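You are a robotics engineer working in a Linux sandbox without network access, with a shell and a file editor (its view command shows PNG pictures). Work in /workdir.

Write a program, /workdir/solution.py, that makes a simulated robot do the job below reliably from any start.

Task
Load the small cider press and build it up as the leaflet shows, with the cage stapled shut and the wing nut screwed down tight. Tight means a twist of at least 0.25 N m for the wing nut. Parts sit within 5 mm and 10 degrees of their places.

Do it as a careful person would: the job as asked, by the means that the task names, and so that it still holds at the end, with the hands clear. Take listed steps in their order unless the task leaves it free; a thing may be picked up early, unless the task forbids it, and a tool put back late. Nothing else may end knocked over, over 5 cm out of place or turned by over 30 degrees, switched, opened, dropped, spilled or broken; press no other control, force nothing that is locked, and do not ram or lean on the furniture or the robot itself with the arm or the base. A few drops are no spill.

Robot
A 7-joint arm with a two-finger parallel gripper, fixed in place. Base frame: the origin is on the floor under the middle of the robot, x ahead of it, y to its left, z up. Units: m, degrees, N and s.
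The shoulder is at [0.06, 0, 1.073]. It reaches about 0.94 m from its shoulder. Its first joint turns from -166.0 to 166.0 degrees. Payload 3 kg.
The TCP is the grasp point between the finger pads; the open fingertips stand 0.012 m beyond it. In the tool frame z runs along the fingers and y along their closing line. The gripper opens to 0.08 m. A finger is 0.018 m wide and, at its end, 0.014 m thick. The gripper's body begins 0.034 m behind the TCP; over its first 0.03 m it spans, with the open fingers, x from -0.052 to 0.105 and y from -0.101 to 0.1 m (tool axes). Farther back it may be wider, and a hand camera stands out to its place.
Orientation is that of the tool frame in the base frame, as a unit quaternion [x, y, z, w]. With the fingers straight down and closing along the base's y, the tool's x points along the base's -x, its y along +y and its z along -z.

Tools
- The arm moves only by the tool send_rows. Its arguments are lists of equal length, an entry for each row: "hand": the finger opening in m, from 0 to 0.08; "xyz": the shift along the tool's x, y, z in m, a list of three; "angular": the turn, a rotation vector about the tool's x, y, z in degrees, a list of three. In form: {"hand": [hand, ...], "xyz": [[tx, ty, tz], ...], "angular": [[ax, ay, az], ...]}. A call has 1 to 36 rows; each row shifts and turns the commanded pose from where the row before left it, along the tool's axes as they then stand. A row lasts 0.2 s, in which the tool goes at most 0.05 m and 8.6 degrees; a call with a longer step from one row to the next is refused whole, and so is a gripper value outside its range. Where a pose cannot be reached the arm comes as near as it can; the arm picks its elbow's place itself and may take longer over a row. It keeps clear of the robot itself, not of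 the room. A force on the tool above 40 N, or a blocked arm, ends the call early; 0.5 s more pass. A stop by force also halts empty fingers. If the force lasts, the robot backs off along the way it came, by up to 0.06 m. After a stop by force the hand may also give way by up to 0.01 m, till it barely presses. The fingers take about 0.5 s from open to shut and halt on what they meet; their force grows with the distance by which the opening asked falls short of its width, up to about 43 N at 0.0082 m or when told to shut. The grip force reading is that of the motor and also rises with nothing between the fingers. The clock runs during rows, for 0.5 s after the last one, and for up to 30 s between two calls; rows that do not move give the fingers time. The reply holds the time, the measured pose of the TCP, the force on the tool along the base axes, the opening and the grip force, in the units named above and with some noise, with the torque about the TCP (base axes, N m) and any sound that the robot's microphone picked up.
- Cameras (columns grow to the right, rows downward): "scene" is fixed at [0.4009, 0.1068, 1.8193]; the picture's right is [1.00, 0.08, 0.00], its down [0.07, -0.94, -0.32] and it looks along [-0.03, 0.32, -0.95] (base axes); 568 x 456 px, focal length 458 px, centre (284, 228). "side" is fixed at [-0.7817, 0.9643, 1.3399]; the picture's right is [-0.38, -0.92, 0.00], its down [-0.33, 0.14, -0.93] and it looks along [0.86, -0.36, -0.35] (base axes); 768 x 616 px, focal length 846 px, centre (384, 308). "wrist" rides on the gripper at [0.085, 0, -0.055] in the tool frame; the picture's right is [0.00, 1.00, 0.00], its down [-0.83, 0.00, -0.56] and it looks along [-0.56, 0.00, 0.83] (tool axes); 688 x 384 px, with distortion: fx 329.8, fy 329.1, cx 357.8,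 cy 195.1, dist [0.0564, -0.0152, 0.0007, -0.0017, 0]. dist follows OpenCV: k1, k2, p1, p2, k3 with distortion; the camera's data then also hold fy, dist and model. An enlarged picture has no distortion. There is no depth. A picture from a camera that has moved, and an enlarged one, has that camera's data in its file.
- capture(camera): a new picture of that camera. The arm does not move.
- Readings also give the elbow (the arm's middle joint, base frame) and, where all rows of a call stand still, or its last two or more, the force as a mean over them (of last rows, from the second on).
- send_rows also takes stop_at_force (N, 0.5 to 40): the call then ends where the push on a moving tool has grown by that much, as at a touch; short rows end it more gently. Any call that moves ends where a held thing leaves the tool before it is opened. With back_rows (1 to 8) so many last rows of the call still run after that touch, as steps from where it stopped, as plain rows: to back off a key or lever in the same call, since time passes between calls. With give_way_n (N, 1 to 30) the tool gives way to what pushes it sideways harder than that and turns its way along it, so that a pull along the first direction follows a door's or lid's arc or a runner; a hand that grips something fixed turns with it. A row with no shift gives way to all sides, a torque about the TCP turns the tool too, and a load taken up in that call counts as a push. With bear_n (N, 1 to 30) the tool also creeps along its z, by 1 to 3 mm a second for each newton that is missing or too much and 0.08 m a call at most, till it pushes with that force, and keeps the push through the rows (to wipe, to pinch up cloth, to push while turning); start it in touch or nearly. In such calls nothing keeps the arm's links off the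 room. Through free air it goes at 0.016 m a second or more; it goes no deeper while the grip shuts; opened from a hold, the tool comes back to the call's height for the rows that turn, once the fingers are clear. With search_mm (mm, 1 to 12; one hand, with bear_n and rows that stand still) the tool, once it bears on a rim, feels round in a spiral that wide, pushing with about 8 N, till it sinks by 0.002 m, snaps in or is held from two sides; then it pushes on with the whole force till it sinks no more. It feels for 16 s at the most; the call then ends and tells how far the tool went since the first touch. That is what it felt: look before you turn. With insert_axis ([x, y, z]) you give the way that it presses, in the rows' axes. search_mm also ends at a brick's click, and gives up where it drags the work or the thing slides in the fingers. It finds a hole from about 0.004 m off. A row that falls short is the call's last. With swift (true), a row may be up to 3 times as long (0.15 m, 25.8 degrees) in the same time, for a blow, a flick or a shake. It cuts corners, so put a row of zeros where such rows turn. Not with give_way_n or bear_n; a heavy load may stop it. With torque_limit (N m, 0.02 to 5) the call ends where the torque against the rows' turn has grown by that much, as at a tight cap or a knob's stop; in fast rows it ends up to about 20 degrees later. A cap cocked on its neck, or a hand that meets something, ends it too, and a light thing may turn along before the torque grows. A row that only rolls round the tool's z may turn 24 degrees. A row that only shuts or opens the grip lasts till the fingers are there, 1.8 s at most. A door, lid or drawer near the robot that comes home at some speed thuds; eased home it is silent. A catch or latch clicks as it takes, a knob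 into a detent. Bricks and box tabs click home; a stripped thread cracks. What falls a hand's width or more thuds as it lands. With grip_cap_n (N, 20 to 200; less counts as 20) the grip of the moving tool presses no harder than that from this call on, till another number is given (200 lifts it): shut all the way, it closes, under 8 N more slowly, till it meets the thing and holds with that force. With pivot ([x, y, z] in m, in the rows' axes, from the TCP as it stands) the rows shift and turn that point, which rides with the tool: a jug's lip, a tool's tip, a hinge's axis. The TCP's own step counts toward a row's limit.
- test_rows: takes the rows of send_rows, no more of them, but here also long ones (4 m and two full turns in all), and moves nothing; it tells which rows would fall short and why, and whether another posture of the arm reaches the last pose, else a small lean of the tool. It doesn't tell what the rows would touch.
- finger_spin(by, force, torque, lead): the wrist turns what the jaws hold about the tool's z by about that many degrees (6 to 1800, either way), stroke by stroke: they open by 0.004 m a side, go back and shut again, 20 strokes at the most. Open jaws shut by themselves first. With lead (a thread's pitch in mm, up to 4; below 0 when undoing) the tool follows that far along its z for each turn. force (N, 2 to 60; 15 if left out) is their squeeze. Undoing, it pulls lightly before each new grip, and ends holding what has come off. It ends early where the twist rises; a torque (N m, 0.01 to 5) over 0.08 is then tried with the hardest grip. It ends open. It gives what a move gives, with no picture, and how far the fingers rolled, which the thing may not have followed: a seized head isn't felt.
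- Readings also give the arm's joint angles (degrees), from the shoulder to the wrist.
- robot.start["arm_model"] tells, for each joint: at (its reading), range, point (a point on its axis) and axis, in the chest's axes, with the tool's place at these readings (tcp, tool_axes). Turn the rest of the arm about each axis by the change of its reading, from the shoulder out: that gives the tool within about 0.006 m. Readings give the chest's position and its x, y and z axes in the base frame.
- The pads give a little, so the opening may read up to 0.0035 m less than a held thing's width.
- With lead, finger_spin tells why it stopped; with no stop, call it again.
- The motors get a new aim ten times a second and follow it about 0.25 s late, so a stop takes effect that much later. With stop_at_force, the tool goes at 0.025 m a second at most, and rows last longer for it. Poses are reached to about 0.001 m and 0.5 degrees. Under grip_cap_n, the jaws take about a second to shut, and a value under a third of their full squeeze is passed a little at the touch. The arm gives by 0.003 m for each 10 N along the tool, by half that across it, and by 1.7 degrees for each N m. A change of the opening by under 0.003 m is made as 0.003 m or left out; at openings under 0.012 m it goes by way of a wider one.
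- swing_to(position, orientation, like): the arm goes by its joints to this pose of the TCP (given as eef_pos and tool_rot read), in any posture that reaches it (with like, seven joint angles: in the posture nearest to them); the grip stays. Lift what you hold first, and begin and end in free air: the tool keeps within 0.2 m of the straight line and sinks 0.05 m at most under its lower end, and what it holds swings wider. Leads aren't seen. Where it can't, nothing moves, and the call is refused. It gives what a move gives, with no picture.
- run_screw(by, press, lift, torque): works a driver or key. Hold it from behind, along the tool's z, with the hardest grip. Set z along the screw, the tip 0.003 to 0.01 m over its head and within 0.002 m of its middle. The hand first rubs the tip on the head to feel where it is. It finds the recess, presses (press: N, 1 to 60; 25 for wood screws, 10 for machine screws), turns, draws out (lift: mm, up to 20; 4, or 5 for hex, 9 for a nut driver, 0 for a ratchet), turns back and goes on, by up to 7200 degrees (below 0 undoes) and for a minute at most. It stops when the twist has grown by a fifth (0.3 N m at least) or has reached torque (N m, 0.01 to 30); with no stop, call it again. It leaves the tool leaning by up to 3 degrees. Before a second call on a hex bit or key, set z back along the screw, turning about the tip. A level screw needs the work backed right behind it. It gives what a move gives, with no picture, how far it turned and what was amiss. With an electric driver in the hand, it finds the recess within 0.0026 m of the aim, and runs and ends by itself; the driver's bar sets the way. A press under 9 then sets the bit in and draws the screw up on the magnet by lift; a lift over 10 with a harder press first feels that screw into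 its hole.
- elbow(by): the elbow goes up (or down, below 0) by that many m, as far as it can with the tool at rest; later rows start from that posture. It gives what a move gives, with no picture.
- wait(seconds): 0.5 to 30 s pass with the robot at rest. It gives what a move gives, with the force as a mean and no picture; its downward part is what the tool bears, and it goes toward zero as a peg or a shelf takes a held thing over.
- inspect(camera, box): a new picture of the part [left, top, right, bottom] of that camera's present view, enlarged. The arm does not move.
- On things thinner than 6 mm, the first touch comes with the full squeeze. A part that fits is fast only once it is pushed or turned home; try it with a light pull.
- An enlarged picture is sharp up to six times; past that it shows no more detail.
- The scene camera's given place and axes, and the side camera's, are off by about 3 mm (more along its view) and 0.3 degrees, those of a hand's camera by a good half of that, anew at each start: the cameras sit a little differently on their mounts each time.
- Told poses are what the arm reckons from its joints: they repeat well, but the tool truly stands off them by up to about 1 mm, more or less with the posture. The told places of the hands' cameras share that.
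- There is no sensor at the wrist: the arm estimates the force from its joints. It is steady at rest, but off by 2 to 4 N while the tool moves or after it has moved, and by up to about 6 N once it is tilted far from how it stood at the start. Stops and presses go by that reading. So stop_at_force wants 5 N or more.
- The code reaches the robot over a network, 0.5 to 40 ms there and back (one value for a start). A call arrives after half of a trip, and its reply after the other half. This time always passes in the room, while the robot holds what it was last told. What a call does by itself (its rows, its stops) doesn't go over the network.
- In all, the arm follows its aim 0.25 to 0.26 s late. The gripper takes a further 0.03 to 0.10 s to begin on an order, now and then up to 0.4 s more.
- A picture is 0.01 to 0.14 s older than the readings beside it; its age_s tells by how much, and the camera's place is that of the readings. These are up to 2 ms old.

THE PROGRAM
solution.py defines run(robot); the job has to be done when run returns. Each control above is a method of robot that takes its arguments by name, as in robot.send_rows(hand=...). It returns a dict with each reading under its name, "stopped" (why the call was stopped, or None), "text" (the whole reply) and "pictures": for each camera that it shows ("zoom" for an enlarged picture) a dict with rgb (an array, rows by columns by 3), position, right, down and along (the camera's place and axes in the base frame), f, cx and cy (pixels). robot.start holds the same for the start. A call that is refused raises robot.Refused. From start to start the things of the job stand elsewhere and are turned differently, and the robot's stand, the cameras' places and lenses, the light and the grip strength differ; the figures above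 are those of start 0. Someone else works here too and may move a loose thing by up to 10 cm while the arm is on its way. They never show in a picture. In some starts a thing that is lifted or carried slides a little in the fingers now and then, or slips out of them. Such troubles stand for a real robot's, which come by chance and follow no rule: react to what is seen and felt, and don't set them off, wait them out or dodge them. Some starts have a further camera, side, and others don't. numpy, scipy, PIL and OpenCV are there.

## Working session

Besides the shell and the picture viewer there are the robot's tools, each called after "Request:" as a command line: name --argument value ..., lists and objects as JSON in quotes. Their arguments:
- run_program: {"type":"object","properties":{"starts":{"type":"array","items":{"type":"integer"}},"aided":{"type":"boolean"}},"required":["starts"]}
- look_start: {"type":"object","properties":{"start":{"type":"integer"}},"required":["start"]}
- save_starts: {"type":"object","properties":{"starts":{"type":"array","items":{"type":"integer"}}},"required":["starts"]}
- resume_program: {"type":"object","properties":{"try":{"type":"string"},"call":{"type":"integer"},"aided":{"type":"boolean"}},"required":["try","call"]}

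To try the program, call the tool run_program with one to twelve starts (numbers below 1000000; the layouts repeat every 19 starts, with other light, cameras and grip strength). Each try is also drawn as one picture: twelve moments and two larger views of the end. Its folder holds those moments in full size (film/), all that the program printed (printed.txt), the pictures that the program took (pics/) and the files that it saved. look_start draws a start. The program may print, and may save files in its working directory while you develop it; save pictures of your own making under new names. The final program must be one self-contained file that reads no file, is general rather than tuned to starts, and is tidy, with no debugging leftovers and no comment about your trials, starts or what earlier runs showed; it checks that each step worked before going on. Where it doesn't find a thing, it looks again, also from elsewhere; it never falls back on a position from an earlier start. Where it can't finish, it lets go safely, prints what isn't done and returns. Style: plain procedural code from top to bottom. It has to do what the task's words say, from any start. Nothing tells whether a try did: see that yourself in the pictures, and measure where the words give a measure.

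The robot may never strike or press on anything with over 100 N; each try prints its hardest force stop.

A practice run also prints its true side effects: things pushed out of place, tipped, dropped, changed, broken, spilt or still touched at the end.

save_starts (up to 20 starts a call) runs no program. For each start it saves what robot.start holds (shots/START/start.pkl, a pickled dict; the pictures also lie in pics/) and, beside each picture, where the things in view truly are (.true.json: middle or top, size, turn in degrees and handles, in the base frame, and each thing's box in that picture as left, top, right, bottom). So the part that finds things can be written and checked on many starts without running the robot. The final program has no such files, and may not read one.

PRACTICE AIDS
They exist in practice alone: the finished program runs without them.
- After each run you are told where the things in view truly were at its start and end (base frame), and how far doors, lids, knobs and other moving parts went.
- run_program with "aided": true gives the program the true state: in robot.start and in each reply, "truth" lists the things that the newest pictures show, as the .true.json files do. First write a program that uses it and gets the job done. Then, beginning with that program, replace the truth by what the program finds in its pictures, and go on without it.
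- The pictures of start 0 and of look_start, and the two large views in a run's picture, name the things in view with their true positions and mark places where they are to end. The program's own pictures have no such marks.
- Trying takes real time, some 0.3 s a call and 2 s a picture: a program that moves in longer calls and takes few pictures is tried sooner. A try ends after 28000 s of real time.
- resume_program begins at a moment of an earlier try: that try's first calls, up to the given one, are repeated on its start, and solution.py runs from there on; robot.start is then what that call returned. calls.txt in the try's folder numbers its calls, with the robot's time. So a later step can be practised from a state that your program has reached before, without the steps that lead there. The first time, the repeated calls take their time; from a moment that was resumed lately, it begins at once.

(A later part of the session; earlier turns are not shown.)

```bash
cd /workdir && cat src/f_plan.py src/g_look.py
```

```text
# ---------------------------------------------------------------- choosing grasps

ORDER = ('bundle', 'cage', 'staple', 'board', 'block', 'plate', 'nut')

# Where the parts go in the press: x and z in mm; a second one goes opposite the first.
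PLACES = dict(bundle=(0, FLOOR), cage=(0, FLOOR), staple=(EYE_X, FLOOR + EYE_TOP), board=(0, FLOOR + 62),
              block=(19.1, FLOOR + 94), plate=(0, FLOOR + 114), nut=(0, FLOOR + 145))
COUNTS = dict(bundle=2, cage=2, staple=2, board=2, block=2, plate=1, nut=1)

# The way into the press, as offsets (mm) from the place. The hand stops at the first and looks.
WAYS_IN = dict(
    bundle=[(0, 6, 28), (0, 3, 14), (0, 0, 9)],
    cage=[(0, 7, 24), (0, 5, 16), (0, -3, 15), (0, -3, 7), (0, 0, 6.5)],
    staple=[(0, 0, 30), (0, 0, 24)],
    board=[(0, 4, 42), (0, 0, 34)],
    block=[(0, 0, 16), (0, 0, 9)],
    plate=[(0, 0, 57), (0, 0, 51)],
    nut=[(0, 0, 22), (0, 0, 16)])

# Where the fingers can hold a part: the point (mm), the direction of the pads' faces, the width (mm) and a cost.
HOLDS = dict(
    bundle=[((0, 31, 52), 0, 46, 0)] + [((x, 30.5, 56), 0, 45, 0.3) for x in (-19, 19)],
    cage=[((*spun(np.array([0, 61.2]), a), 86), a, 9, abs(a) / 40) for a in SLAT_ANGLES[1:-1]],
    staple=[((0, 0, 16), 0, 28, 0), ((0, 0, 22.5), 90, 10, 0.5)],
    board=[((x, 25, 32), 0, 14, abs(x) / 50) for x in (-32, -19.3, 0, 19.3, 32)] + [((0, 25, 44.7), 90, 16, 3)],
    block=[((0, y, 19.5), 90, 18, abs(y) / 50) for y in (-38, -30, -21, 0, 21, 30, 38)],
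    plate=[((0, 0, 22.5), a, 28, 0) for a in range(0, 180, 20)],
    nut=[((0, 0, 16), 0, 26, 0), ((0, 0, 19), 90, 58, 1.5)])
LEANS = (0, 9, -9, 17, -17, 24, -24, 31, -31, 38, -38, 45, -45, 52, 60)
TIPS = [(0, angle) for angle in (0, 4, -4, 8, -8, 12, -12)]
SKEWS = TIPS[:5] + [(angle, 0) for angle in (20, -20, 35, -35, 48, -48, 58, -58)]
FIRST_ROLL, LAST_ROLL = -135, 45  # of the last joint, in screwing


def places_of(w, kind):
    x, z = PLACES[kind]
    return [w['press']['pose'] @ turn(z=180 * side) @ shift(x * MM, 0, z * MM) for side in range(COUNTS[kind])]


def free_places(w, kind):
    taken = [middle_of(thing) for thing in w['things'] if thing['kind'] == kind and thing.get('placed')]
    return [place for place in places_of(w, kind)
            if all(np.linalg.norm(apply(place, SHAPES[kind]['middle']) - point) > 0.015 for point in taken)]


def loose(w, kinds=ORDER):
    return [thing for thing in w['things'] if thing['kind'] in kinds and not thing.get('placed')]


def in_press(w, thing):
    return np.linalg.norm((middle_of(thing) - w['press']['pose'][:3, 3])[:2]) < 0.082


def twins(kind, pose):
    """The poses in which a part does the same in the press."""
    return [pose @ turn(z=angle) for angle in range(0, 360, 30 if kind in ('plate', 'nut') else SYMMETRY.get(kind, 360))]


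def grasps_of(w, kind):
    """All grasps of a kind of part, in its frame, the cheapest first. A cage half should be seen along its longer side."""
    if kind not in w['grasps']:
        shape, grasps = SHAPES[kind], []
        for (point, yaw, width, cost), flip, lean in product(HOLDS[kind], (0, 180), LEANS):
            pose = tool_pose(np.array(point) * MM, yaw + flip, lean)
            behind = max(0, (pose[:3, 3] - shape['middle']) @ turn(z=yaw + flip)[:3, 0]) * (kind == 'cage')
            if clearance(gripper(pose, (width + 5) * MM), [(shape, np.eye(4))]) > 0.0004:
                grasps.append(dict(pose=pose, width=width * MM, lean=lean, cost=cost + abs(lean) / 70 + 0.15 * (lean < 0) + behind / 0.008))
        w['grasps'][kind] = sorted(grasps, key=lambda grasp: grasp['cost'])
    return w['grasps'][kind]


def column_room(bodies, obstacles, least, most):
    """The least gap, up to most, that some bodies have on a way straight up; it stops at one under the least."""
    for height in (0, 0.02, 0.05, 0.09, 0.01, 0.035, 0.07, 0.12):
        most = clearance([(shape, raised(pose, height)) for shape, pose in bodies], obstacles, most)
        if most < least:
            break
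    return most


def tightness(w, tool, opening, obstacles):
    """0 where the arm has ample room to come straight down to a pose, more where it has less, and infinite where it can't."""
    if lowest([(HAND, tool)]) < 0.006 or lowest(fingers(tool, opening)) < 0.0008:
        return np.inf
    stretches = [wrist_distance(w['chain'], raised(tool, height)) for height in (0, 0.1, 0.2)]
    if max(stretches[:2]) > REACH:
        return np.inf
    hand_room = column_room([(HAND, tool)], obstacles, 0.003, 0.009)
    if hand_room < 0.003:
        return np.inf
    finger_room = column_room(fingers(tool, opening), obstacles, 0.0006, 0.003)
    joints = posture(w['chain'], tool)
    if finger_room < 0.0006 or joints is None or arm_clearance(w['chain'], joints, obstacles, 0.005) < 0.005:
        return np.inf
    above = posture(w['chain'], raised(tool, 0.07))
    if above is None or abs(above[6] - joints[6]) > 45:
        return np.inf
    return ((0.009 - hand_room) / 0.004 + (0.003 - finger_room) / 0.002 + max(0, max(stretches) - 0.69) / 0.03
            + max(0, 25 - joints[5]) / 12 + max(0, abs(joints[6] + 45) - 140) / 30)


def way_out(w, thing, pose, tool, width):
    """The level shift that a part needs before it can be lifted straight up, or None."""
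    if thing['kind'] == 'staple' or in_press(w, thing):
        return np.zeros(3)
    obstacles, part = obstacles_of(w, [thing]), [(SHAPES[thing['kind']], pose)]
    least = min(clearance([(part[0][0], raised(pose, 0.002))], obstacles, 0.002), 0.002) - 0.0005
    if column_room([(part[0][0], raised(pose, 0.004))], obstacles, least, 0.002) >= least:
        return np.zeros(3)
    outward = bearing_from(w['press']['pose'], apply(pose, part[0][0]['middle']))
    for length in (0.01, 0.02, 0.035):
        for angle in (0, 40, -40, 80, -80):
            aside = length * turn(z=outward + angle)[:3, 0]
            if max(wrist_distance(w['chain'], shift(*aside) @ raised(tool, height)) for height in (0, 0.1)) > REACH:
                continue
            ways = [[(shape, shift(*(share * aside + [0, 0, 0.002])) @ p) for shape, p in part + gripper(tool, width)] for share in (0.3, 0.65, 1)]
            if all(clearance(bodies, obstacles, 0.002) >= least for bodies in ways) and column_room(ways[-1], obstacles, 0.003, 0.003) >= 0.003:
                return aside
    return None


def bearing_from(pose, point):
    return np.degrees(np.arctan2(point[1] - pose[1, 3], point[0] - pose[0, 3]))


def gripped(thing, grasp, skew):
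    """A part's pose once the fingers have closed on it, turning and tipping it by the two angles of the skew."""
    tool = thing['pose'] @ grasp['pose']
    tip = turn(*skew[1] * np.cross(tool[:3, 1], [0, 0, 1]))
    return shift(*tool[:3, 3]) @ turn(z=skew[0]) @ tip @ shift(*-tool[:3, 3]) @ thing['pose']


def tool_for(pick):
    return gripped(pick['thing'], pick['grasp'], pick['skew']) @ pick['grasp']['pose']


def cost_of_skew(skew):
    return abs(skew[0]) / 12 + abs(skew[1]) / 3


def pick_option(w, thing, grasp, skew=(0, 0)):
    """How to pick a part up by a grasp, or None."""
    tool = gripped(thing, grasp, skew) @ grasp['pose']
    if wrist_distance(w['chain'], tool) > REACH:
        return None
    pose, obstacles = gripped(thing, grasp, (skew[0], 0)), obstacles_of(w, [thing])
    angle = np.radians(abs(skew[0]) + abs(skew[1]))
    for spare, cost in ((0.014, 0), (0.006, 0.6)):
        opening = max(grasp['width'] / np.cos(angle) + 0.02 * np.tan(angle) + spare, 0.014)
        if opening > 0.08 or clearance(gripper(tool, opening), [body(thing)], 0.002) < 0.0003:
            continue
        cost += tightness(w, tool, opening, obstacles) + cost_of_skew(skew)
        swept = [(SHAPES[thing['kind']], gripped(thing, grasp, (share * skew[0], 0))) for share in (0.33, 0.67, 1) if skew[0]]
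        if np.isfinite(cost) and clearance(swept, obstacles, 0.002) >= 0.002:
            aside = way_out(w, thing, pose, tool, grasp['width'])
            if aside is not None:
                return dict(thing=thing, grasp=grasp, skew=skew, opening=opening, aside=aside, cost=cost + grasp['cost'])
    return None


def release_opening(width):
    return max(width + 0.004, 0.013)


def set_down_pose(w, kind, place):
    """Where a part is let go: a little off the tray's rib. The second bundle leaves room for a finger; its cage half pushes it home."""
    second = any(thing['kind'] == kind and thing.get('placed') for thing in w['things'])
    return place @ shift(y=dict(bundle=1.5 if second else 0.5, cage=0.8, board=0.5).get(kind, 0) * MM)


def cost_of_placing(w, thing, grasp, goal):
    """How tight it is to put a part at a goal in the press by a grasp."""
    kind, obstacles, opening = thing['kind'], obstacles_of(w, [thing]), release_opening(grasp['width'])
    pose = set_down_pose(w, kind, goal)
    cost = tightness(w, pose @ grasp['pose'], opening, obstacles)
    aside = pose @ shift(y=WAYS_IN[kind][0][1] * MM, z=0.01)
    return max(cost, tightness(w, aside @ grasp['pose'], grasp['width'], obstacles)) if np.isfinite(cost) else cost


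def best_goal(w, thing, grasp, places, start):
    """The cheapest (cost, goal) at which a part, coming from the tool pose start, can be put into one of the places."""
    kind, best = thing['kind'], (np.inf, None)
    for goal in (twin for place in places for twin in twins(kind, place)):
        cost = cost_of_placing(w, thing, grasp, goal)
        if cost < best[0]:
            tool = set_down_pose(w, kind, goal) @ grasp['pose']
            turning = abs(state_of(w['chain'], tool, posture(w['chain'], tool))[3] - start[3]) / PER_DEGREE
            cost += turning / 600 + turning ** 2 * abs(grasp['lean']) / 1.5e6
            if kind == 'nut':
                cost += max(0, posture(w['chain'], tool)[6] - LAST_ROLL) / 100
            best = min(best, (cost, goal), key=lambda b: b[0])
    return best


def plan_direct(w, things, places, skews=((0, 0),)):
    """The best way to take one of some parts straight to one of the places, or None."""
    kind, best = things[0]['kind'], None
    for skew, grasp, thing in product(skews, grasps_of(w, kind), things):
        if (best and grasp['cost'] + cost_of_skew(skew) + 0.3 >= best['cost']) or (kind == 'nut' and grasp['lean']):
            continue
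        pick = pick_option(w, thing, grasp, skew)
        if pick and (best is None or pick['cost'] < best['cost']):
            tool = tool_for(pick)
            pick['cost'] += best_goal(w, thing, grasp, places, state_of(w['chain'], tool, posture(w['chain'], tool)))[0]
            if pick['cost'] < (best['cost'] if best else np.inf):
                best = pick
    return best


def best_pick(w, thing, enough=0.0):
    """The best way to pick a part up at all, or None; the search ends at one that costs no more than enough."""
    best = None
    for skew, grasp in product(SKEWS, grasps_of(w, thing['kind'])):
        if best is None or enough < best['cost'] > grasp['cost'] + cost_of_skew(skew):
            pick = pick_option(w, thing, grasp, skew)
            if pick and (best is None or pick['cost'] < best['cost']):
                best = pick
    return best


def best_placings(w, thing, places):
    """The few cheapest (cost, grasp) for putting a part into the press, wherever it comes from."""
    found = []
    for grasp in grasps_of(w, thing['kind']):
        if len(found) > 3 and grasp['cost'] > found[3][0]:
            break
        if thing['kind'] != 'nut' or not grasp['lean']:
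            cost = grasp['cost'] + min(cost_of_placing(w, thing, grasp, twin) for place in places for twin in twins(thing['kind'], place)[:2])
            found = sorted(found + [(cost, grasp)] * bool(np.isfinite(cost)), key=lambda f: f[0])
    return [(cost, grasp) for cost, grasp in found[:4] if cost < found[0][0] + 1]


def built_up_to(w, kind):
    """The world as it will be when it is the turn of a kind of part."""
    done = ORDER[:ORDER.index(kind)]
    things = [thing for thing in w['things'] if thing['kind'] not in done]
    return dict(w, things=things + [dict(kind=k, pose=place, placed=True) for k in done for place in places_of(w, k)])


def spot_on_bench(w, thing, grasp_pose, width):
    """A free pose on the bench at which a part can be set down, and from which it is well taken to the press; or None."""
    kind, shape, chain = thing['kind'], SHAPES[thing['kind']], w['chain']
    later, obstacles = built_up_to(w, kind), obstacles_of(w, [thing])
    later['things'] = [other for other in later['things'] if other is not thing]
    placings = best_placings(later, thing, free_places(w, kind))
    now = w['tool'] @ thing['in_hand'] if thing is w['held'] else thing['pose']
    choices = []
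    for point in shifts_within(0.6, 0.035) + w['press']['pose'][:3, 3]:
        radius, from_press = bearing(chain, point)[1], np.linalg.norm(point - w['press']['pose'][:3, 3])
        if 0.42 < radius < 0.76 and from_press > 0.2 and cv2.pointPolygonTest(w['bench'], point[:2], True) > shape['radius'] - 0.02:
            for angle in range(0, 360, 20):
                pose = shift(*point) @ turn(z=yaw_of(now) + angle) @ shift(*-shape['middle'][:2])
                choices.append((3 * np.linalg.norm(pose[:2, 3] - now[:2, 3]) + 4 * abs(radius - 0.58) + abs(wrap(angle)) / 200, pose))
    best = np.inf, None
    for cost, pose in sorted(choices, key=lambda c: c[0]):
        if cost > best[0] - 1:
            break
        if clearance([(shape, pose)], obstacles, 0.035) >= 0.035:
            picks = [(placing - grasp['cost'], pick_option(later, dict(kind=kind, pose=pose), grasp)) for placing, grasp in placings]
            cost += min([placing + pick['cost'] - placings[0][0] for placing, pick in picks if pick], default=np.inf)
            if cost < best[0]:
                cost += tightness(w, pose @ grasp_pose, width + 0.012, obstacles)
                best = min(best, (cost, pose), key=lambda c: c[0])
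    return best[1]


# ---------------------------------------------------------------- looking

LOOSE = ('plate', 'bundle', 'bundle', 'holder', 'board', 'board', 'cage', 'cage', 'block', 'block', 'nut', 'staple', 'staple')


def require(done, what):
    if not done:
        raise RuntimeError(what)


def scene_aim(w):
    lens = w['lens']['scene']
    return lens['position'] + lens['along'] * (BENCH - lens['position'][2]) / lens['along'][2]


def park(w):
    """Take the arm out of the scene camera's view of the bench."""
    middle = bearing(w['chain'], scene_aim(w))[0]
    azimuth = middle - 100 * (1 if middle > 0 else -1)
    return travel(w, tool_pose(apply(shift(*w['chain']['points'][0]) @ turn(z=azimuth), [0.42, 0, 0.08]), azimuth + 180))


def look_at(w, point, distance, choices):
    """Aim the wrist camera at a point, by the first of some (yaw from the robot's line, lean) that it can reach."""
    for yaw, lean in choices:
        tool = tool_pose([0, 0, 0], bearing(w['chain'], point)[0] + yaw, lean)
        tool[:3, 3] = point - apply(tool @ w['mount'], [0, 0, distance])
        if posture(w['chain'], tool) is not None and clearance(gripper(tool, 0.08), obstacles_of(w)) > 0.017 and travel(w, tool):
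            return True
    return False


def staples_in(holder):
    return [holder @ shift(0, y * MM, 26 * MM) for y in (-28, 28)]


def measure_press(w):
    """Look at the press from three sides, to place it exactly and to learn how the wrist camera sits."""
    shape, press, views = SHAPES['press'], w['press']['pose'], []
    for yaw in (90, 180, 270):
        if look_at(w, apply(press, [0, 0, 0.08]), 0.33, [(yaw, 15), (yaw, 0), (yaw + 0.3 * (180 - yaw), 0)]):
            views.append(wrist_view(w, apply(press, shape['corners'])))
    require(len(views) > 1, 'the press cannot be looked at')
    press = match_edges(views[1], shape, [press], shifts_within(0.018, MM))[0]
    w['mount_error']['wrist'], press = calibrate(views, press)
    require(min(edge_support(view, shape, press) for view in views) > 0.5, 'the press is not where it was seen')
    correction = shift(*(press - w['press']['pose'])[:3, 3])
    told = camera_pose(w['lens']['scene'])
    w['mount_error']['scene'] = inverse(told) @ correction @ told
    for thing in w['things']:
        thing['pose'] = correction @ thing['pose']
    w['press']['pose'] = press


def bench_view(w):
    park(w)
    return scene_view(w, scene_aim(w) + level(circle(0.62), 0))


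def survey(w):
    """Find the press, the leaflet and the parts."""
    for _ in range(3):
        view = bench_view(w)
        press = find_press(view, w['chain'], scene_aim(w), 0.5)
        if press is not None:
            break
    require(press is not None, 'the press is not to be seen')
    w['press'] = dict(kind='press', pose=press)
    w['things'] = [w['press'], dict(kind='leaflet', pose=find_leaflet(view, press)[1])]
    find_missing(w, view, press[:3, 3], 0.62)
    w['bench'] = cv2.convexHull(np.float32(np.vstack([apply(pose, shape['corners']) for shape, pose in obstacles_of(w)])[:, :2]))
    measure_press(w)


def others_in_view(w, thing):
    """All that may hide a thing, with what the hand holds."""
    return obstacles_of(w, [thing]) + (carried(w, w['tool'])[3:] if thing is not w['held'] else [])


def refit(w, view, thing, reach=0.008):
    """Place a thing anew if the picture shows it near its last place. Returns how well it does, or 0."""
    shape, others = SHAPES[thing['kind']], others_in_view(w, thing)
    centre = shift(*middle_of(thing))
    turned = [centre @ turn(z=angle) @ inverse(centre) @ thing['pose'] for angle in (-6, -3, 0, 3, 6)]
    poses = [thing['pose'], *match_edges(view, shape, turned, shifts_within(reach, max(MM, reach / 14)), others, 2)]
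    poses = [fit(view, shape, pose, others) for pose in poses]
    mark, pose = max(((edge_support(view, shape, pose, others), pose) for pose in poses), key=lambda f: f[0])
    if mark < 0.45:
        return 0
    thing['pose'] = pose
    return mark


def find_near(w, view, thing):
    """Place a loose thing by a wrist picture, also if it has been moved. One that isn't in it is marked as lost."""
    last = thing['pose']
    mark = refit(w, view, thing, 0.008 if in_press(w, thing) else 0.025)
    if mark < 0.7 and thing['kind'] != 'staple' and not in_press(w, thing):
        others = others_in_view(w, thing)
        found, pose = search(view, thing['kind'], apply(last, SHAPES[thing['kind']]['middle']), 0.14, others)
        if found > max(0.5, 1.1 * evidence(view, thing['kind'], thing['pose'], others)):
            thing['pose'], mark = pose, found
    thing['lost'] = mark < 0.5
    return not thing['lost']


def missing_kinds(w):
    kinds = list(LOOSE)
    for thing in w['things']:
        if thing['kind'] in kinds:
            kinds.remove(thing['kind'])
    return kinds


def find_missing(w, view, centre, reach):
    """Add the missing things that a picture shows: on the bench about a centre, in the staples' holder, or in the press."""
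    w['things'] += find_parts(view, [kind for kind in missing_kinds(w) if kind != 'staple'], centre, reach, obstacles_of(w))
    seats = [('staple', pose) for holder in loose(w, ['holder']) for pose in staples_in(holder['pose'])]
    if view['camera'] == 'wrist':
        seats += [(kind, place) for kind in [k for k in ORDER if free_places(w, k)][:1] for place in free_places(w, kind)]
    for kind, seat in seats:
        thing = dict(kind=kind, pose=seat)
        taken = any(np.linalg.norm(middle_of(other) - middle_of(thing)) < 0.012 for other in loose(w, [kind]))
        if kind in missing_kinds(w) and not taken and refit(w, view, thing, 0.005) > 0.65:
            w['things'].append(dict(thing, placed=in_press(w, thing) and sits_at(thing, seat)))


def look_over(w, point, yaw):
    """Look for the missing things about a point with the wrist camera."""
    if missing_kinds(w) and look_at(w, point, 0.3, product((yaw, yaw + 40, yaw - 40), (15, 0, -15))):
        find_missing(w, wrist_view(w), point, 0.2)


def look_round(w):
    """Look for what is lost or missing: where it was, then with the scene camera, then all over the bench."""
    lost = [thing for thing in w['things'] if thing.get('lost')]
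    if 'staple' in missing_kinds(w) + [thing['kind'] for thing in lost]:
        lost += loose(w, ['holder']) + loose(w, ['staple'])
    rise(w, max(0.01, BENCH + 0.16 - w['aim'][2, 3]))
    w['things'] = [thing for thing in w['things'] if not any(thing is other for other in lost)]
    for yaw, thing in product((180, 270, 90), lost[:2]):
        look_over(w, middle_of(thing), yaw)
    if missing_kinds(w):
        find_missing(w, bench_view(w), w['press']['pose'][:3, 3], 0.62)
    for yaw, x, y in product((180, 90), (0, 0.3, -0.3), (0, -0.2, 0.2)):
        look_over(w, apply(w['press']['pose'], [x, y, 0]), yaw)
    require(not missing_kinds(w), f"not found: {', '.join(missing_kinds(w))}")


def see_hold(w, view):
    """Find how the held part sits in the fingers. Returns whether the picture shows it there.

    Its distance from the camera is the least sure, so that is left as it was unless it has clearly changed.
    """
    held, tool = w['held'], view['tool']
    shape, last = SHAPES[held['kind']], tool @ held['in_hand']
    poses = [last]
    for _ in range(2):
        poses = [fit_motion(view, [(shape, pose)], tool, (5, 0.7, 5, 1.5, 8, 2)) @ pose for pose in poses]
        mark, best = max(((edge_support(view, shape, pose), pose) for pose in poses), key=lambda f: f[0])
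        if mark > 0.7:
            break
        slides = shifts_within(0.012, 1.5 * MM)[:, [0, 2, 1]] @ tool[:3, :3].T
        poses = [best, *match_edges(view, shape, [tool @ turn(y=angle) @ held['in_hand'] for angle in range(-24, 25, 4)], slides, count=4)]
    steady = fit_motion(view, [(shape, last)], tool @ turn(y=-50), (5, 0.7, 0.03, 1.5, 8, 2)) @ last
    if apart(steady @ inverse(held['in_hand']), tool)[0] < 0.0018 and edge_support(view, shape, steady) > mark - 0.15:
        best = steady
    if mark > 0.4:
        held['in_hand'] = inverse(tool) @ best
    return mark > 0.4


def see_press(w, view, kind=None):
    """Move the press, with all that is in it, to where this picture shows it: the arm's own error differs with its posture.

    Then the parts of a kind in it, if one is given, are placed one by one.
    """
    group = [thing for thing in w['things'] if thing is w['press'] or thing.get('placed')]
    motion = fit_motion(view, [body(thing) for thing in group], w['press']['pose'], (0.5, 0.5, 0.01, 0.01, 0.01, 0.01),
                        carried(w, w['tool'])[3:], (1.5, 1, 0.7, 0.5))
    for thing in group:
        thing['pose'] = motion @ thing['pose']
    for thing in group:
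        if thing['kind'] == kind:
            thing['pose'] = fit(view, *body(thing), others_in_view(w, thing), (0.5, 0.5, 0.01, 0.01, 0.01, 0.5), (1.5, 1, 0.7, 0.5))


def sits_at(thing, place):
    middle = apply(place, SHAPES[thing['kind']]['middle'])
    turned = abs(wrap(yaw_of(thing['pose']) - yaw_of(place))) * (thing['kind'] != 'plate')
    most, angle = (0.0026, 2) if thing['kind'] == 'cage' else (0.0036, 6)
    return np.linalg.norm(middle_of(thing) - middle) < most and turned < angle
```

```bash
cd /workdir && cat src/h_handle.py src/i_run.py dev/trace.py dev/load.py dev/resume.py sh.py
```

```text
# ---------------------------------------------------------------- picking up and setting down

GRIP = dict(bundle=25)
RESTS_ON = dict(staple='cage', board='cage', block='board')
NUDGES = [(0, 0, 0), (0, 0, 0), (0, 1.5, 0), (0, -1.5, 0), (1.8, 0, 0), (-1.8, 0, 0)]
DOWN_WITHIN = dict(bundle=2, cage=1.1, staple=3.3, board=2, block=2.5, plate=3.3, nut=3.3)  # mm above its place, at the first try


def rise(w, height):
    """Go straight up, with care while the fingers are still beside something."""
    top = raised(w['aim'], height)
    return move(w, [raised(w['aim'], min(height, 0.025))], 0.006, stop_at_force=15) and (height <= 0.025 or move(w, [top], 0.02))


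def holding(w):
    """Whether the fingers still hold their part. If they don't, it is taken as lost below them."""
    thing = w['held']
    if thing and w['width'] < 0.4 * thing['width']:
        pose = w['tool'] @ thing['in_hand']
        thing.update(pose=shift(*pose[:2, 3], BENCH) @ turn(z=yaw_of(pose)), lost=True)
        w['held'] = None
        set_fingers(w, 0.03)
    return w['held'] is not None


def reach_for(w, pick):
    """Bring the open fingers round a part, looking twice on the way. Returns False if it has moved or something is in the way."""
    thing, planned = pick['thing'], tool_for(pick)
    if not travel(w, raised(planned, 0.07)):
        pick['grasp']['cost'] += 2
        return False
    set_fingers(w, pick['opening'])
    for height in (0.028, 0):
        if not find_near(w, wrist_view(w), thing):
            return False
        distance, angle = apart(planned, tool_for(pick))
        if distance > 0.007 or angle > 7:
            return False
        if not move(w, [raised(tool_for(pick), max(height, 0.022)), raised(tool_for(pick), height)], 0.005, stop_at_force=12):
            pick['grasp']['cost'] += 2
            return False
    settle(w)
    return True


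def pick_up(w, pick):
    """Grip a part and lift it. Returns False, with empty fingers, if that fails."""
    thing, grasp = pick['thing'], pick['grasp']
    if reach_for(w, pick):
        set_fingers(w, 0, grip_cap_n=GRIP.get(thing['kind'], 200))
        if abs(w['width'] - grasp['width']) < 0.005:
            thing.update(in_hand=inverse(w['tool']) @ gripped(thing, grasp, pick['skew']), width=w['width'], placed=False)
            thing['in_hand'][1, 3] = inverse(grasp['pose'])[1, 3]
            w['held'] = thing
            way = [shift(*pick['aside'] * share) @ raised(w['aim'], 0.003) for share in (0, 1)]
            move(w, way + [raised(way[-1], 0.03)], 0.006)
            if holding(w):
                see_hold(w, wrist_view(w))
            return holding(w)
        grasp['cost'] += 1
        set_fingers(w, pick['opening'])
    rise(w, max(0.005, tool_for(pick)[2, 3] + 0.07 - w['aim'][2, 3]))
    return False


def adapted(w, kind, goal):
    """A part's goal in the press, made to suit the parts that it rests on as they were seen."""
    poses = [inverse(goal) @ thing['pose'] for thing in w['things'] if thing['kind'] == RESTS_ON.get(kind) and thing.get('placed')]
    if kind in ('staple', 'block'):
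        x, y = (EYE_X, EYE_Y) if kind == 'staple' else (PLACES['block'][0], 25)
        ends = [min(apply(pose, np.array([[-x, y, 0], [x, y, 0]]) * MM), key=lambda p: abs(p[0])) for pose in poses]
        low, high = sorted(ends, key=lambda p: p[1])
        middle, (across, along, _) = (low + high) / 2, high - low
        return goal @ shift(middle[0], middle[1] * (kind == 'staple')) @ turn(z=-np.degrees(np.arctan2(across, along)))
    if kind == 'board':
        cage = min(poses, key=lambda pose: abs(yaw_of(pose)))
        return goal @ shift(0.7 * cage[0, 3], 0.5 * cage[1, 3] + 0.5 * MM)
    return set_down_pose(w, kind, goal)


def lower(w, goal_now, way, at_press):
    """Carry the held part along a way in, to the pose that goal_now gives, till it bears.

    Where it bears too soon, it is lifted, looked at and tried again a little
    to one side. Returns whether it got all the way down.
    """
    thing = w['held']

    def tool_at(offset, nudge=(0, 0, 0)):
        return goal_now() @ shift(*np.add(offset, nudge) * MM) @ inverse(thing['in_hand'])

    for attempt, nudge in enumerate(NUDGES):
        for _ in range(3):
            if not (travel(w, tool_at(way[0])) and holding(w)):
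                return False
            view = wrist_view(w)
            if not see_hold(w, view):
                return False
            if at_press:
                see_press(w, view, RESTS_ON.get(thing['kind']))
            distance, angle = apart(w['aim'], tool_at(way[0]))
            if distance < 0.006 and angle < 6:
                break
        top = tool_at(way[0])
        if clearance([(HAND, tool_at((0, 0, 0)))], obstacles_of(w)) < 0.001:
            return False
        if move(w, [tool_at(offset, nudge) for offset in way], 0.004, stop_at_force=10):
            settle(w)
            move(w, [tool_at((0, 0, -3), nudge)], 0.0025, stop_at_force=8)
        if not holding(w):
            return False
        above = (w['tool'] - tool_at((0, 0, 0)))[2, 3]
        print(thing['kind'], 'down', round(above / MM, 1))
        if above < (DOWN_WITHIN[thing['kind']] + 0.3 * attempt + 3 * (not at_press)) * MM:
            return True
        move(w, [raised(w['aim'], 0.004), top], 0.005, stop_at_force=15)
    return False


def let_go(w):
    """Open the fingers a little and take the hand up."""
    thing = w['held']
    thing['pose'], w['held'] = w['tool'] @ thing['in_hand'], None
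    set_fingers(w, release_opening(w['width']))
    rise(w, 0.07)


def put_on_bench(w, spot):
    """Set the held part down at a pose outside the press. Returns whether the hand is empty."""
    thing = w['held']
    if lower(w, lambda: spot, WAYS_IN['staple'] if thing['kind'] == 'staple' else [(0, 0, 22), (0, 0, 6)], False):
        let_go(w)
        thing['pose'] = spot
        find_near(w, wrist_view(w), thing)
    return not holding(w)


def put_in_press(w, grasp):
    """Put the held part into a free place and see that it sits there. Returns whether the hand is empty."""
    thing, kind = w['held'], w['held']['kind']
    distance, angle = apart(grasp['pose'], inverse(thing['in_hand']))
    held_by = grasp if distance < 0.003 and angle < 4.5 else dict(grasp, pose=inverse(thing['in_hand']))
    goal = best_goal(w, thing, held_by, free_places(w, kind), state_of(w['chain'], w['aim'], w['joints']))[1]
    if goal is None:
        return False
    place = inverse(w['press']['pose']) @ goal
    if not lower(w, lambda: adapted(w, kind, w['press']['pose'] @ place), WAYS_IN[kind], True):
        grasp['cost'] += 1
        return not holding(w)
    if kind == 'nut':
        screw_down(w)
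        return True
    let_go(w)
    thing.update(pose=adapted(w, kind, w['press']['pose'] @ place), placed=True)
    view = wrist_view(w)
    see_press(w, view)
    thing['lost'] = refit(w, view, thing) < 0.6
    thing['placed'] = not thing['lost'] and sits_at(thing, w['press']['pose'] @ place)
    error = inverse(w['press']['pose'] @ place) @ thing['pose']
    print(kind, thing['placed'], (error[:3, 3] / MM).round(1), round(yaw_of(error), 1))
    return True


# ---------------------------------------------------------------- the wing nut

PITCH, NUT_SEAT = 1.75 * MM, (FLOOR + 135) * MM
TWIST = 0.6  # as the arm reads it; well over what is asked, since the reading is rough
LEAD = 30  # the fingers take the hub this far round towards the wings, which they push once the hub slips


def see_nut(w, nut):
    """Open the fingers wide of the wings and place the nut on the spindle. Returns how far it stands above the plate."""
    set_fingers(w, 0.068)
    view = wrist_view(w)
    see_press(w, view)
    on_spindle = shift(*w['press']['pose'][:2, 3], nut['pose'][2, 3])
    poses = [on_spindle @ turn(z=yaw_of(nut['pose']) + angle) for angle in range(-9, 40, 3)]
    others = others_in_view(w, nut)
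    pose = match_edges(view, SHAPES['nut'], poses, np.zeros((1, 3)), others)[0]
    nut['pose'] = fit(view, SHAPES['nut'], pose, others, (0.3, 0.3, 2, 0.01, 0.01, 15), SPREADS[1:])
    require(edge_support(view, *body(nut), others) > 0.4, 'the wing nut is not on the spindle')
    return nut['pose'][2, 3] - BENCH - NUT_SEAT


def grip_nut(w, nut):
    """Roll the open hand back round the nut, to where a stroke begins, and close it on the hub."""
    back = (w['joints'][6] + yaw_of(w['aim']) - yaw_of(nut['pose']) + LEAD - FIRST_ROLL + 45) % 180 + FIRST_ROLL - 45 - w['joints'][6]
    tool = tool_pose(apply(nut['pose'], [0, 0, 0.016]), yaw_of(w['aim']))
    send(w, [tool @ turn(z=angle) for angle in np.linspace(0, back, int(abs(back) / 22) + 2)])
    settle(w)
    set_fingers(w, 0)
    require(abs(w['width'] - 0.026) < 0.005, 'the wing nut cannot be gripped')


def tighten(w, idle):
    """Turn on in small steps, reading the twist at rest. Returns whether the nut is tight."""
    for _ in range(10):
        send(w, [w['aim'] @ turn(z=2.5)] * 3)
        if w['moment'][2] - idle > TWIST:
            return True
    return False


def screw_down(w):
    """Run the nut, which has been set on the spindle, down in half turns and tighten it."""
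    nut, idle, tight = w['held'], [0.0], False
    nut['pose'], w['held'] = w['tool'] @ nut['in_hand'], None
    for _ in range(26):
        gap = see_nut(w, nut)
        if tight:
            break
        grip_nut(w, nut)
        in_hand, near = inverse(w['tool']) @ nut['pose'], gap < 0.0014
        start = raised(w['aim'], -0.001 if gap > 0.0095 else 0)  # a light push, for the thread to take
        angles = np.arange(0, LAST_ROLL - w['joints'][6], 5 if near else 15)[1:]
        if send(w, [start @ turn(z=angle) @ shift(z=PITCH * angle / 360) for angle in angles], torque_limit=0.45):
            idle.append(w['moment'][2])
        elif gap < 0.003:
            tight = tighten(w, np.median(idle))
        nut['pose'] = w['tool'] @ in_hand
    nut['placed'] = tight and gap < 0.002
    rise(w, 0.07)
    require(nut['placed'], 'the wing nut is not tight')


# ---------------------------------------------------------------- the job

def shift_part(w, pick, spot=None):
    """Pick a part up and put it into the press, or at a spot on the bench if one is given or the press won't take it."""
    thing, origin = pick['thing'], pick['thing']['pose']
    if not pick_up(w, pick) or (spot is None and put_in_press(w, pick['grasp'])):
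        return
    thing['moves'] = thing.get('moves', 0) + 1
    if spot is not None and put_on_bench(w, spot):
        return
    spot = None if thing['kind'] == 'staple' else spot_on_bench(w, thing, inverse(thing['in_hand']), w['width'])
    require(put_on_bench(w, origin if spot is None else spot), f"a {thing['kind']} cannot be set down")


def move_aside(w, thing, most=np.inf):
    """Move a part to where it is better taken from, if there is a pick that costs no more than most. Returns whether there is."""
    pick = best_pick(w, thing, 1.5)
    spot = spot_on_bench(w, thing, pick['grasp']['pose'], pick['grasp']['width']) if pick and pick['cost'] <= most else None
    if spot is not None:
        shift_part(w, pick, spot)
    return spot is not None


def next_step(w, kind):
    """Do one thing towards putting a part of this kind into the press."""
    for thing in loose(w, ORDER[3:]) if kind in ORDER[:2] else []:
        near = np.linalg.norm((middle_of(thing) - w['press']['pose'][:3, 3])[:2]) < 0.33
        if near and not best_pick(built_up_to(w, thing['kind']), thing, 8) and move_aside(w, thing):
            return
    things, places = loose(w, [kind]), free_places(w, kind)
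    pick = plan_direct(w, things, places, TIPS if kind == 'staple' else TIPS[:1])
    if pick and kind != 'staple' and pick['cost'] > 3 and not pick['thing'].get('moves'):
        needless = pick['cost'] - best_placings(w, pick['thing'], places)[0][0]
        if needless > 2.5 and move_aside(w, pick['thing'], needless - 2):
            return
    if pick:
        shift_part(w, pick)
    else:
        things.sort(key=lambda thing: thing.get('moves', 0))
        require(kind != 'staple' and any(move_aside(w, thing) for thing in things), f'no {kind} can be reached')


def build(w):
    for kind in ORDER:
        for _ in range(14):
            if missing_kinds(w) or any(thing.get('lost') for thing in w['things']):
                look_round(w)
            if not free_places(w, kind):
                break
            next_step(w, kind)
        require(not free_places(w, kind), f'a {kind} is not in its place')


def new_world(robot):
    start = robot.start
    w = dict(robot=robot, chain=arm_chain(start), lens=start['pictures'], things=[], grasps={}, held=None, opening=0.08,
             mount_error=dict(scene=np.eye(4), wrist=np.eye(4)))
    read_arm(w, start)
    w.update(aim=w['tool'], mount=inverse(w['tool']) @ camera_pose(start['pictures']['wrist']))
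    return w


def stand_clear(w):
    """Set down what the hand may still hold, and take the hand up."""
    if holding(w):
        spot = spot_on_bench(w, w['held'], inverse(w['held']['in_hand']), w['width'])
        if spot is None or not put_on_bench(w, spot):
            move(w, [raised(w['aim'], BENCH - w['aim'][2, 3])], 0.005, stop_at_force=8)
            set_fingers(w, release_opening(w['width']))
    elif w['opening'] == 0:
        set_fingers(w, release_opening(w['width']))
    rise(w, max(0.01, BENCH + 0.3 - w['aim'][2, 3]))


def run(robot):
    w = new_world(robot)
    try:
        survey(w)
        build(w)
        print('The press is built up and the wing nut is tight.')
    except (RuntimeError, robot.Refused) as trouble:
        left = [kind for kind in ORDER if sum(thing['kind'] == kind and bool(thing.get('placed')) for thing in w['things']) < COUNTS[kind]]
        print(f"Not done: {trouble}. Still to be fitted: {', '.join(left)}.")
    stand_clear(w)


# ---- development trace (not part of the final program)
import pickle as _pk, time as _tm, os as _os, traceback as _tb
_log = open('log.txt', 'w', buffering=1); _T0 = _tm.time(); _S = dict(n=0, v=0, w=None, depth=0)
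np.set_printoptions(precision=2, suppress=True, linewidth=200)
def _L(*a): print(f"[{_S['n']} {_tm.time() - _T0:.0f}s]", *a, file=_log)
_print = print
def print(*a, **k):
    if 'file' in k: return _print(*a, **k)
    _L('PRINT', *a)
    if a[0] not in ORDER: _print(*a, **k)
def _d(a, b):
    e = inverse(a) @ b; return f"{np.round(e[:3, 3] / MM, 1)} {np.round(rotation_of(e), 1)}"
class _Rob:
    def __init__(s, r): s.r = r; s.start = r.start; s.Refused = r.Refused
    def __getattr__(s, name):
        def f(**k):
            _S['n'] += 1; out = getattr(s.r, name)(**k)
            if name not in ('inspect', 'capture'):
                t = out['text']; extra = [l for l in t.split('\n') if l.split(':')[0] not in ('time_s', 'eef_pos', 'tool_rot', 'force', 'moment', 'grip_width', 'gripper_force', 'joint angles', 'elbow', 'chest position', 'chest axes', 'mean force', "joints allow a turn about the tool's z of")]
                extra = [l.split('; the commanded')[0][:150] for l in extra if not l.startswith('stops so far')]
                if extra: _L('  !', name, {a: b for a, b in k.items() if a not in ('hand', 'xyz', 'angular')}, extra)
                _S['t'] = out.get('time_s')
            return out
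        return f
def _state(w): return {k: v for k, v in w.items() if k not in ('robot', 'grasps')}
def _wrap(name, before=None, after=None):
    g = globals()
    if name not in g: return
    f = g[name]
    def h(*a, **k):
        c = before(*a, **k) if before else None
        r = f(*a, **k)
        if after: after(r, c, *a, **k)
        return r
    g[name] = h
def _keep(r, c, w, *a, **k):
    _S['v'] += 1; r['id'] = _S['v']
    d = {k: v for k, v in r.items() if k not in ('log', 'hand', 'rgb')}; d['width'] = w['width']
    d['things'] = [dict(t) for t in w['things']]; d['held'] = [i for i, t in enumerate(w['things']) if t is w['held']]
    d['png'] = cv2.imencode('.png', r['rgb'])[1]; _pk.dump(d, open(f"v{_S['v']:03d}.pkl", 'wb'))
_wrap('wrist_view', None, _keep); _wrap('scene_view', None, _keep)
_wrap('refit', lambda w, v, t, *a, **k: t['pose'], lambda r, c, w, v, t, *a, **k: _L('refit', 'v%d' % v['id'], t['kind'], round(r, 2), _d(c, t['pose'])))
_wrap('see_hold', lambda w, v: w['held']['in_hand'], lambda r, c, w, v: _L('hold', 'v%d' % v['id'], r, _d(np.eye(4), w['held']['in_hand'] @ inverse(c)), round(edge_support(v, SHAPES[w['held']['kind']], v['tool'] @ w['held']['in_hand']), 2), 'w', w['width']))
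_wrap('see_press', lambda w, v, k=None: [(t, t['pose']) for t in w['things'] if t is w['press'] or (t['kind'] == k and t.get('placed'))], lambda r, c, w, v, k=None: _L('press', 'v%d' % v['id'], [_d(p, t['pose']) for t, p in c]))
_wrap('travel', None, lambda r, c, w, *a, **k: r or _pk.dump((_state(w), a), open(f"fail{_S['n']:03d}.pkl", 'wb')) or _L('travel failed', w['joints'], _d(a[0], w['tool'])))
def _snap(w, tag): _pk.dump(_state(w), open(f"w{_S['n']:03d}.pkl", 'wb')); _L('==', tag, 't', _S.get('t'))
_wrap('pick_up', lambda w, p: _snap(w, f"pick {p['thing']['kind']} {middle_of(p['thing']).round(3).tolist()} at {(p['grasp']['pose'][:3, 3] / MM).round()} lean {p['grasp']['lean']} skew {p['skew']} cost {p['cost']:.1f} aside {p['aside'] / MM}"))
_wrap('send', None, lambda r, c, w, poses, opening=None, **k: _L('  . %d rows' % len(poses), 'err', ((w['tool'] - poses[-1])[:3, 3] / MM).round(1), round(apart(w['tool'], poses[-1])[1], 1), 'z %.1f' % ((w['tool'][2, 3] - BENCH) / MM), 'F', w['force'], 'M', w['moment'], 'w', w['width'], 'q', w['joints'].round().astype(int)))
_wrap('screw_down', lambda w, *a: _snap(w, 'screw'))
_wrap('see_nut', None, lambda r, c, w, nut: _L('nut gap', round(r / MM, 1), round(yaw_of(nut['pose']))))
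_wrap('tighten', None, lambda r, c, w, idle: _L('tighten', r, idle))
_wrap('look_round', lambda w: _snap(w, 'look round %s' % [t['kind'] for t in w['things'] if t.get('lost')]))
_wrap('find_missing', lambda w, *a: len(w['things']), lambda r, c, w, v, *a: c > 2 and _L('found', 'v%d' % v['id'], [(t['kind'], middle_of(t).round(3).tolist(), round(yaw_of(t['pose'])), t.get('placed')) for t in w['things'][c:]]))
_wrap('put_on_bench', lambda w, spot: _L('== bench', spot[:2, 3]))
_wrap('measure_press', None, lambda r, c, w: _L('survey', [t['kind'][:2] for t in w['things']], 'mount', _d(np.eye(4), w['mount_error']['wrist'])))
_run = run
def run(robot):
    try: _run(_Rob(robot))
    except Exception: _L(_tb.format_exc()); raise
    _L('end', _S.get('t'))
import glob,sys,pickle,json
for _f in sorted(glob.glob('/workdir/src/*.py')): exec(compile(open(_f).read(),_f,'exec'))
NAMES={'pulp bundle':('bundle',31),'cage half':('cage',34.4),'cage staple':('staple',0),'half-moon board':('board',31),'press block':('block',0),'pressure plate':('plate',0),'wing nut':('nut',0),'staple block':('holder',0)}
def from_truth(t):
    k,o=NAMES[t['name']]
    return dict(kind=k,pose=shift(t['centre'][0],t['centre'][1],t['foot_top_z'][0]+(0.021 if k=='staple' else 0))@turn(z=t['yaw'])@shift(y=-o*MM))
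def truth(s):
    T={}
    for c in ['scene','wrist','side']:
        for t in json.load(open(f'/workdir/shots/{s}/pics/000_{c}.true.json'))['things']:T[(t['name'],tuple(t['centre']))]=t
    L=[from_truth(t) for t in T.values() if t['name']!='staple block']
    st=[t for t in L if t['kind']=='staple'];h=between(st[0]['pose'],st[1]['pose'],.5);h[2,3]=.74
    return L+[dict(kind='holder',pose=h)]
def start(s): return pickle.load(open(f'/workdir/shots/{s}/start.pkl','rb'))
def views(s):
    f=sorted(glob.glob(f'/workdir/runs/*_start{s}/views.pkl'))[-1];d=pickle.load(open(f,'rb'))
    for v in d['V'].values(): v['log']=cv2.GaussianBlur(np.log(v['rgb'].astype(np.float32)+15),(0,0),0.7)
    return d
def save(name,ims,cols=3,scale=1):
    from PIL import Image
    ims=[cv2.resize(i,None,fx=scale,fy=scale,interpolation=cv2.INTER_AREA) if scale!=1 else i for i in ims]
    H=max(i.shape[0] for i in ims);W=max(i.shape[1] for i in ims);R=-(-len(ims)//cols);o=np.zeros((R*H,cols*W,3),np.uint8)
    for k,i in enumerate(ims):o[k//cols*H:k//cols*H+i.shape[0],k%cols*W:k%cols*W+i.shape[1]]=i
    Image.fromarray(o).save('/workdir/'+name)
def draw(view,bodies,im=None,col=(0,255,0),k=1,r=0):
    im=cv2.resize(view['rgb'],None,fx=k,fy=k,interpolation=cv2.INTER_CUBIC) if im is None else im
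    for sh,p in bodies:
        px=seen_edges(view,sh,p,most=2000)[1]*k
        for x,y in px.astype(int): im[y:y+1+(k>1),x:x+1+(k>1)]=col
    return im
def world(s):
    FX=pickle.load(open('/workdir/dev/fixed.pkl','rb'))[s];st=start(s)
    P=dict(kind='press',pose=pickle.load(open('/workdir/dev/press.pkl','rb'))[s])
    w=dict(chain=arm_chain(st),held=None,grasps={},press=P,things=[P,dict(kind='leaflet',pose=FX['leaflet'])]+truth(s),opening=.08)
    w['bench']=cv2.convexHull(np.vstack([apply(t['pose'],SHAPES[t['kind']]['corners'])[:,:2] for t in w['things']]).astype(np.float32))
    read_arm(w,st);w['aim']=w['tool'];return w
def vload(run,i):
    d=pickle.load(open(sorted(glob.glob(f'/workdir/runs/{run}*/v{i:03d}.pkl'),key=len)[0],'rb'));d['rgb']=cv2.imdecode(d['png'],1)
    d['log']=cv2.GaussianBlur(np.log(d['rgb'].astype(np.float32)+15),(0,0),0.7);d['hand']=fingers(d['tool'],d['width']) if 'tool' in d else []
    return d
def vbodies(v): return [(SHAPES[t['kind']],v['tool']@t['in_hand'] if i in v['held'] else t['pose']) for i,t in enumerate(v['things'])]
def vdraw(v,k=1):
    im=cv2.resize(v['rgb'],None,fx=k,fy=k,interpolation=cv2.INTER_CUBIC);B=vbodies(v)
    for i,(sh,p) in enumerate(B):
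        for x,y in (seen_edges(v,sh,p,B[:i]+B[i+1:]+v['hand'],most=900)[1]*k).astype(int): im[y,x]=(0,255,0)
    return im
def show(run,ids,cols=3,over=True,k=1): save('a.png',[vdraw(vload(run,i),k) if over else vload(run,i)['rgb'] for i in ids],cols)


# ---- development: go on from a saved state
def _resume(robot):
    import base64, zlib
    w = _pk.loads(zlib.decompress(base64.b64decode(_STATE))); w.update(robot=robot, grasps={})
    for lens in w['lens'].values(): lens['rgb'] = np.zeros(lens['rgb'], np.uint8)
    try: RESUME_AT(w)
    except RuntimeError as trouble: print('Not done:', trouble)
    stand_clear(w)
RESUME_AT = build
_run = _resume
#!/usr/bin/env python3
# sh.py RUN id id ... : overlay of believed poses on saved views -> a.png  (env RAW=1: no overlay, COLS, K)
import sys,os
exec(open('/workdir/dev/load.py').read())
show(sys.argv[1],[int(a) for a in sys.argv[2:]],int(os.environ.get('COLS',3)),not os.environ.get('RAW'),float(os.environ.get('K',1)));print('ok')
```

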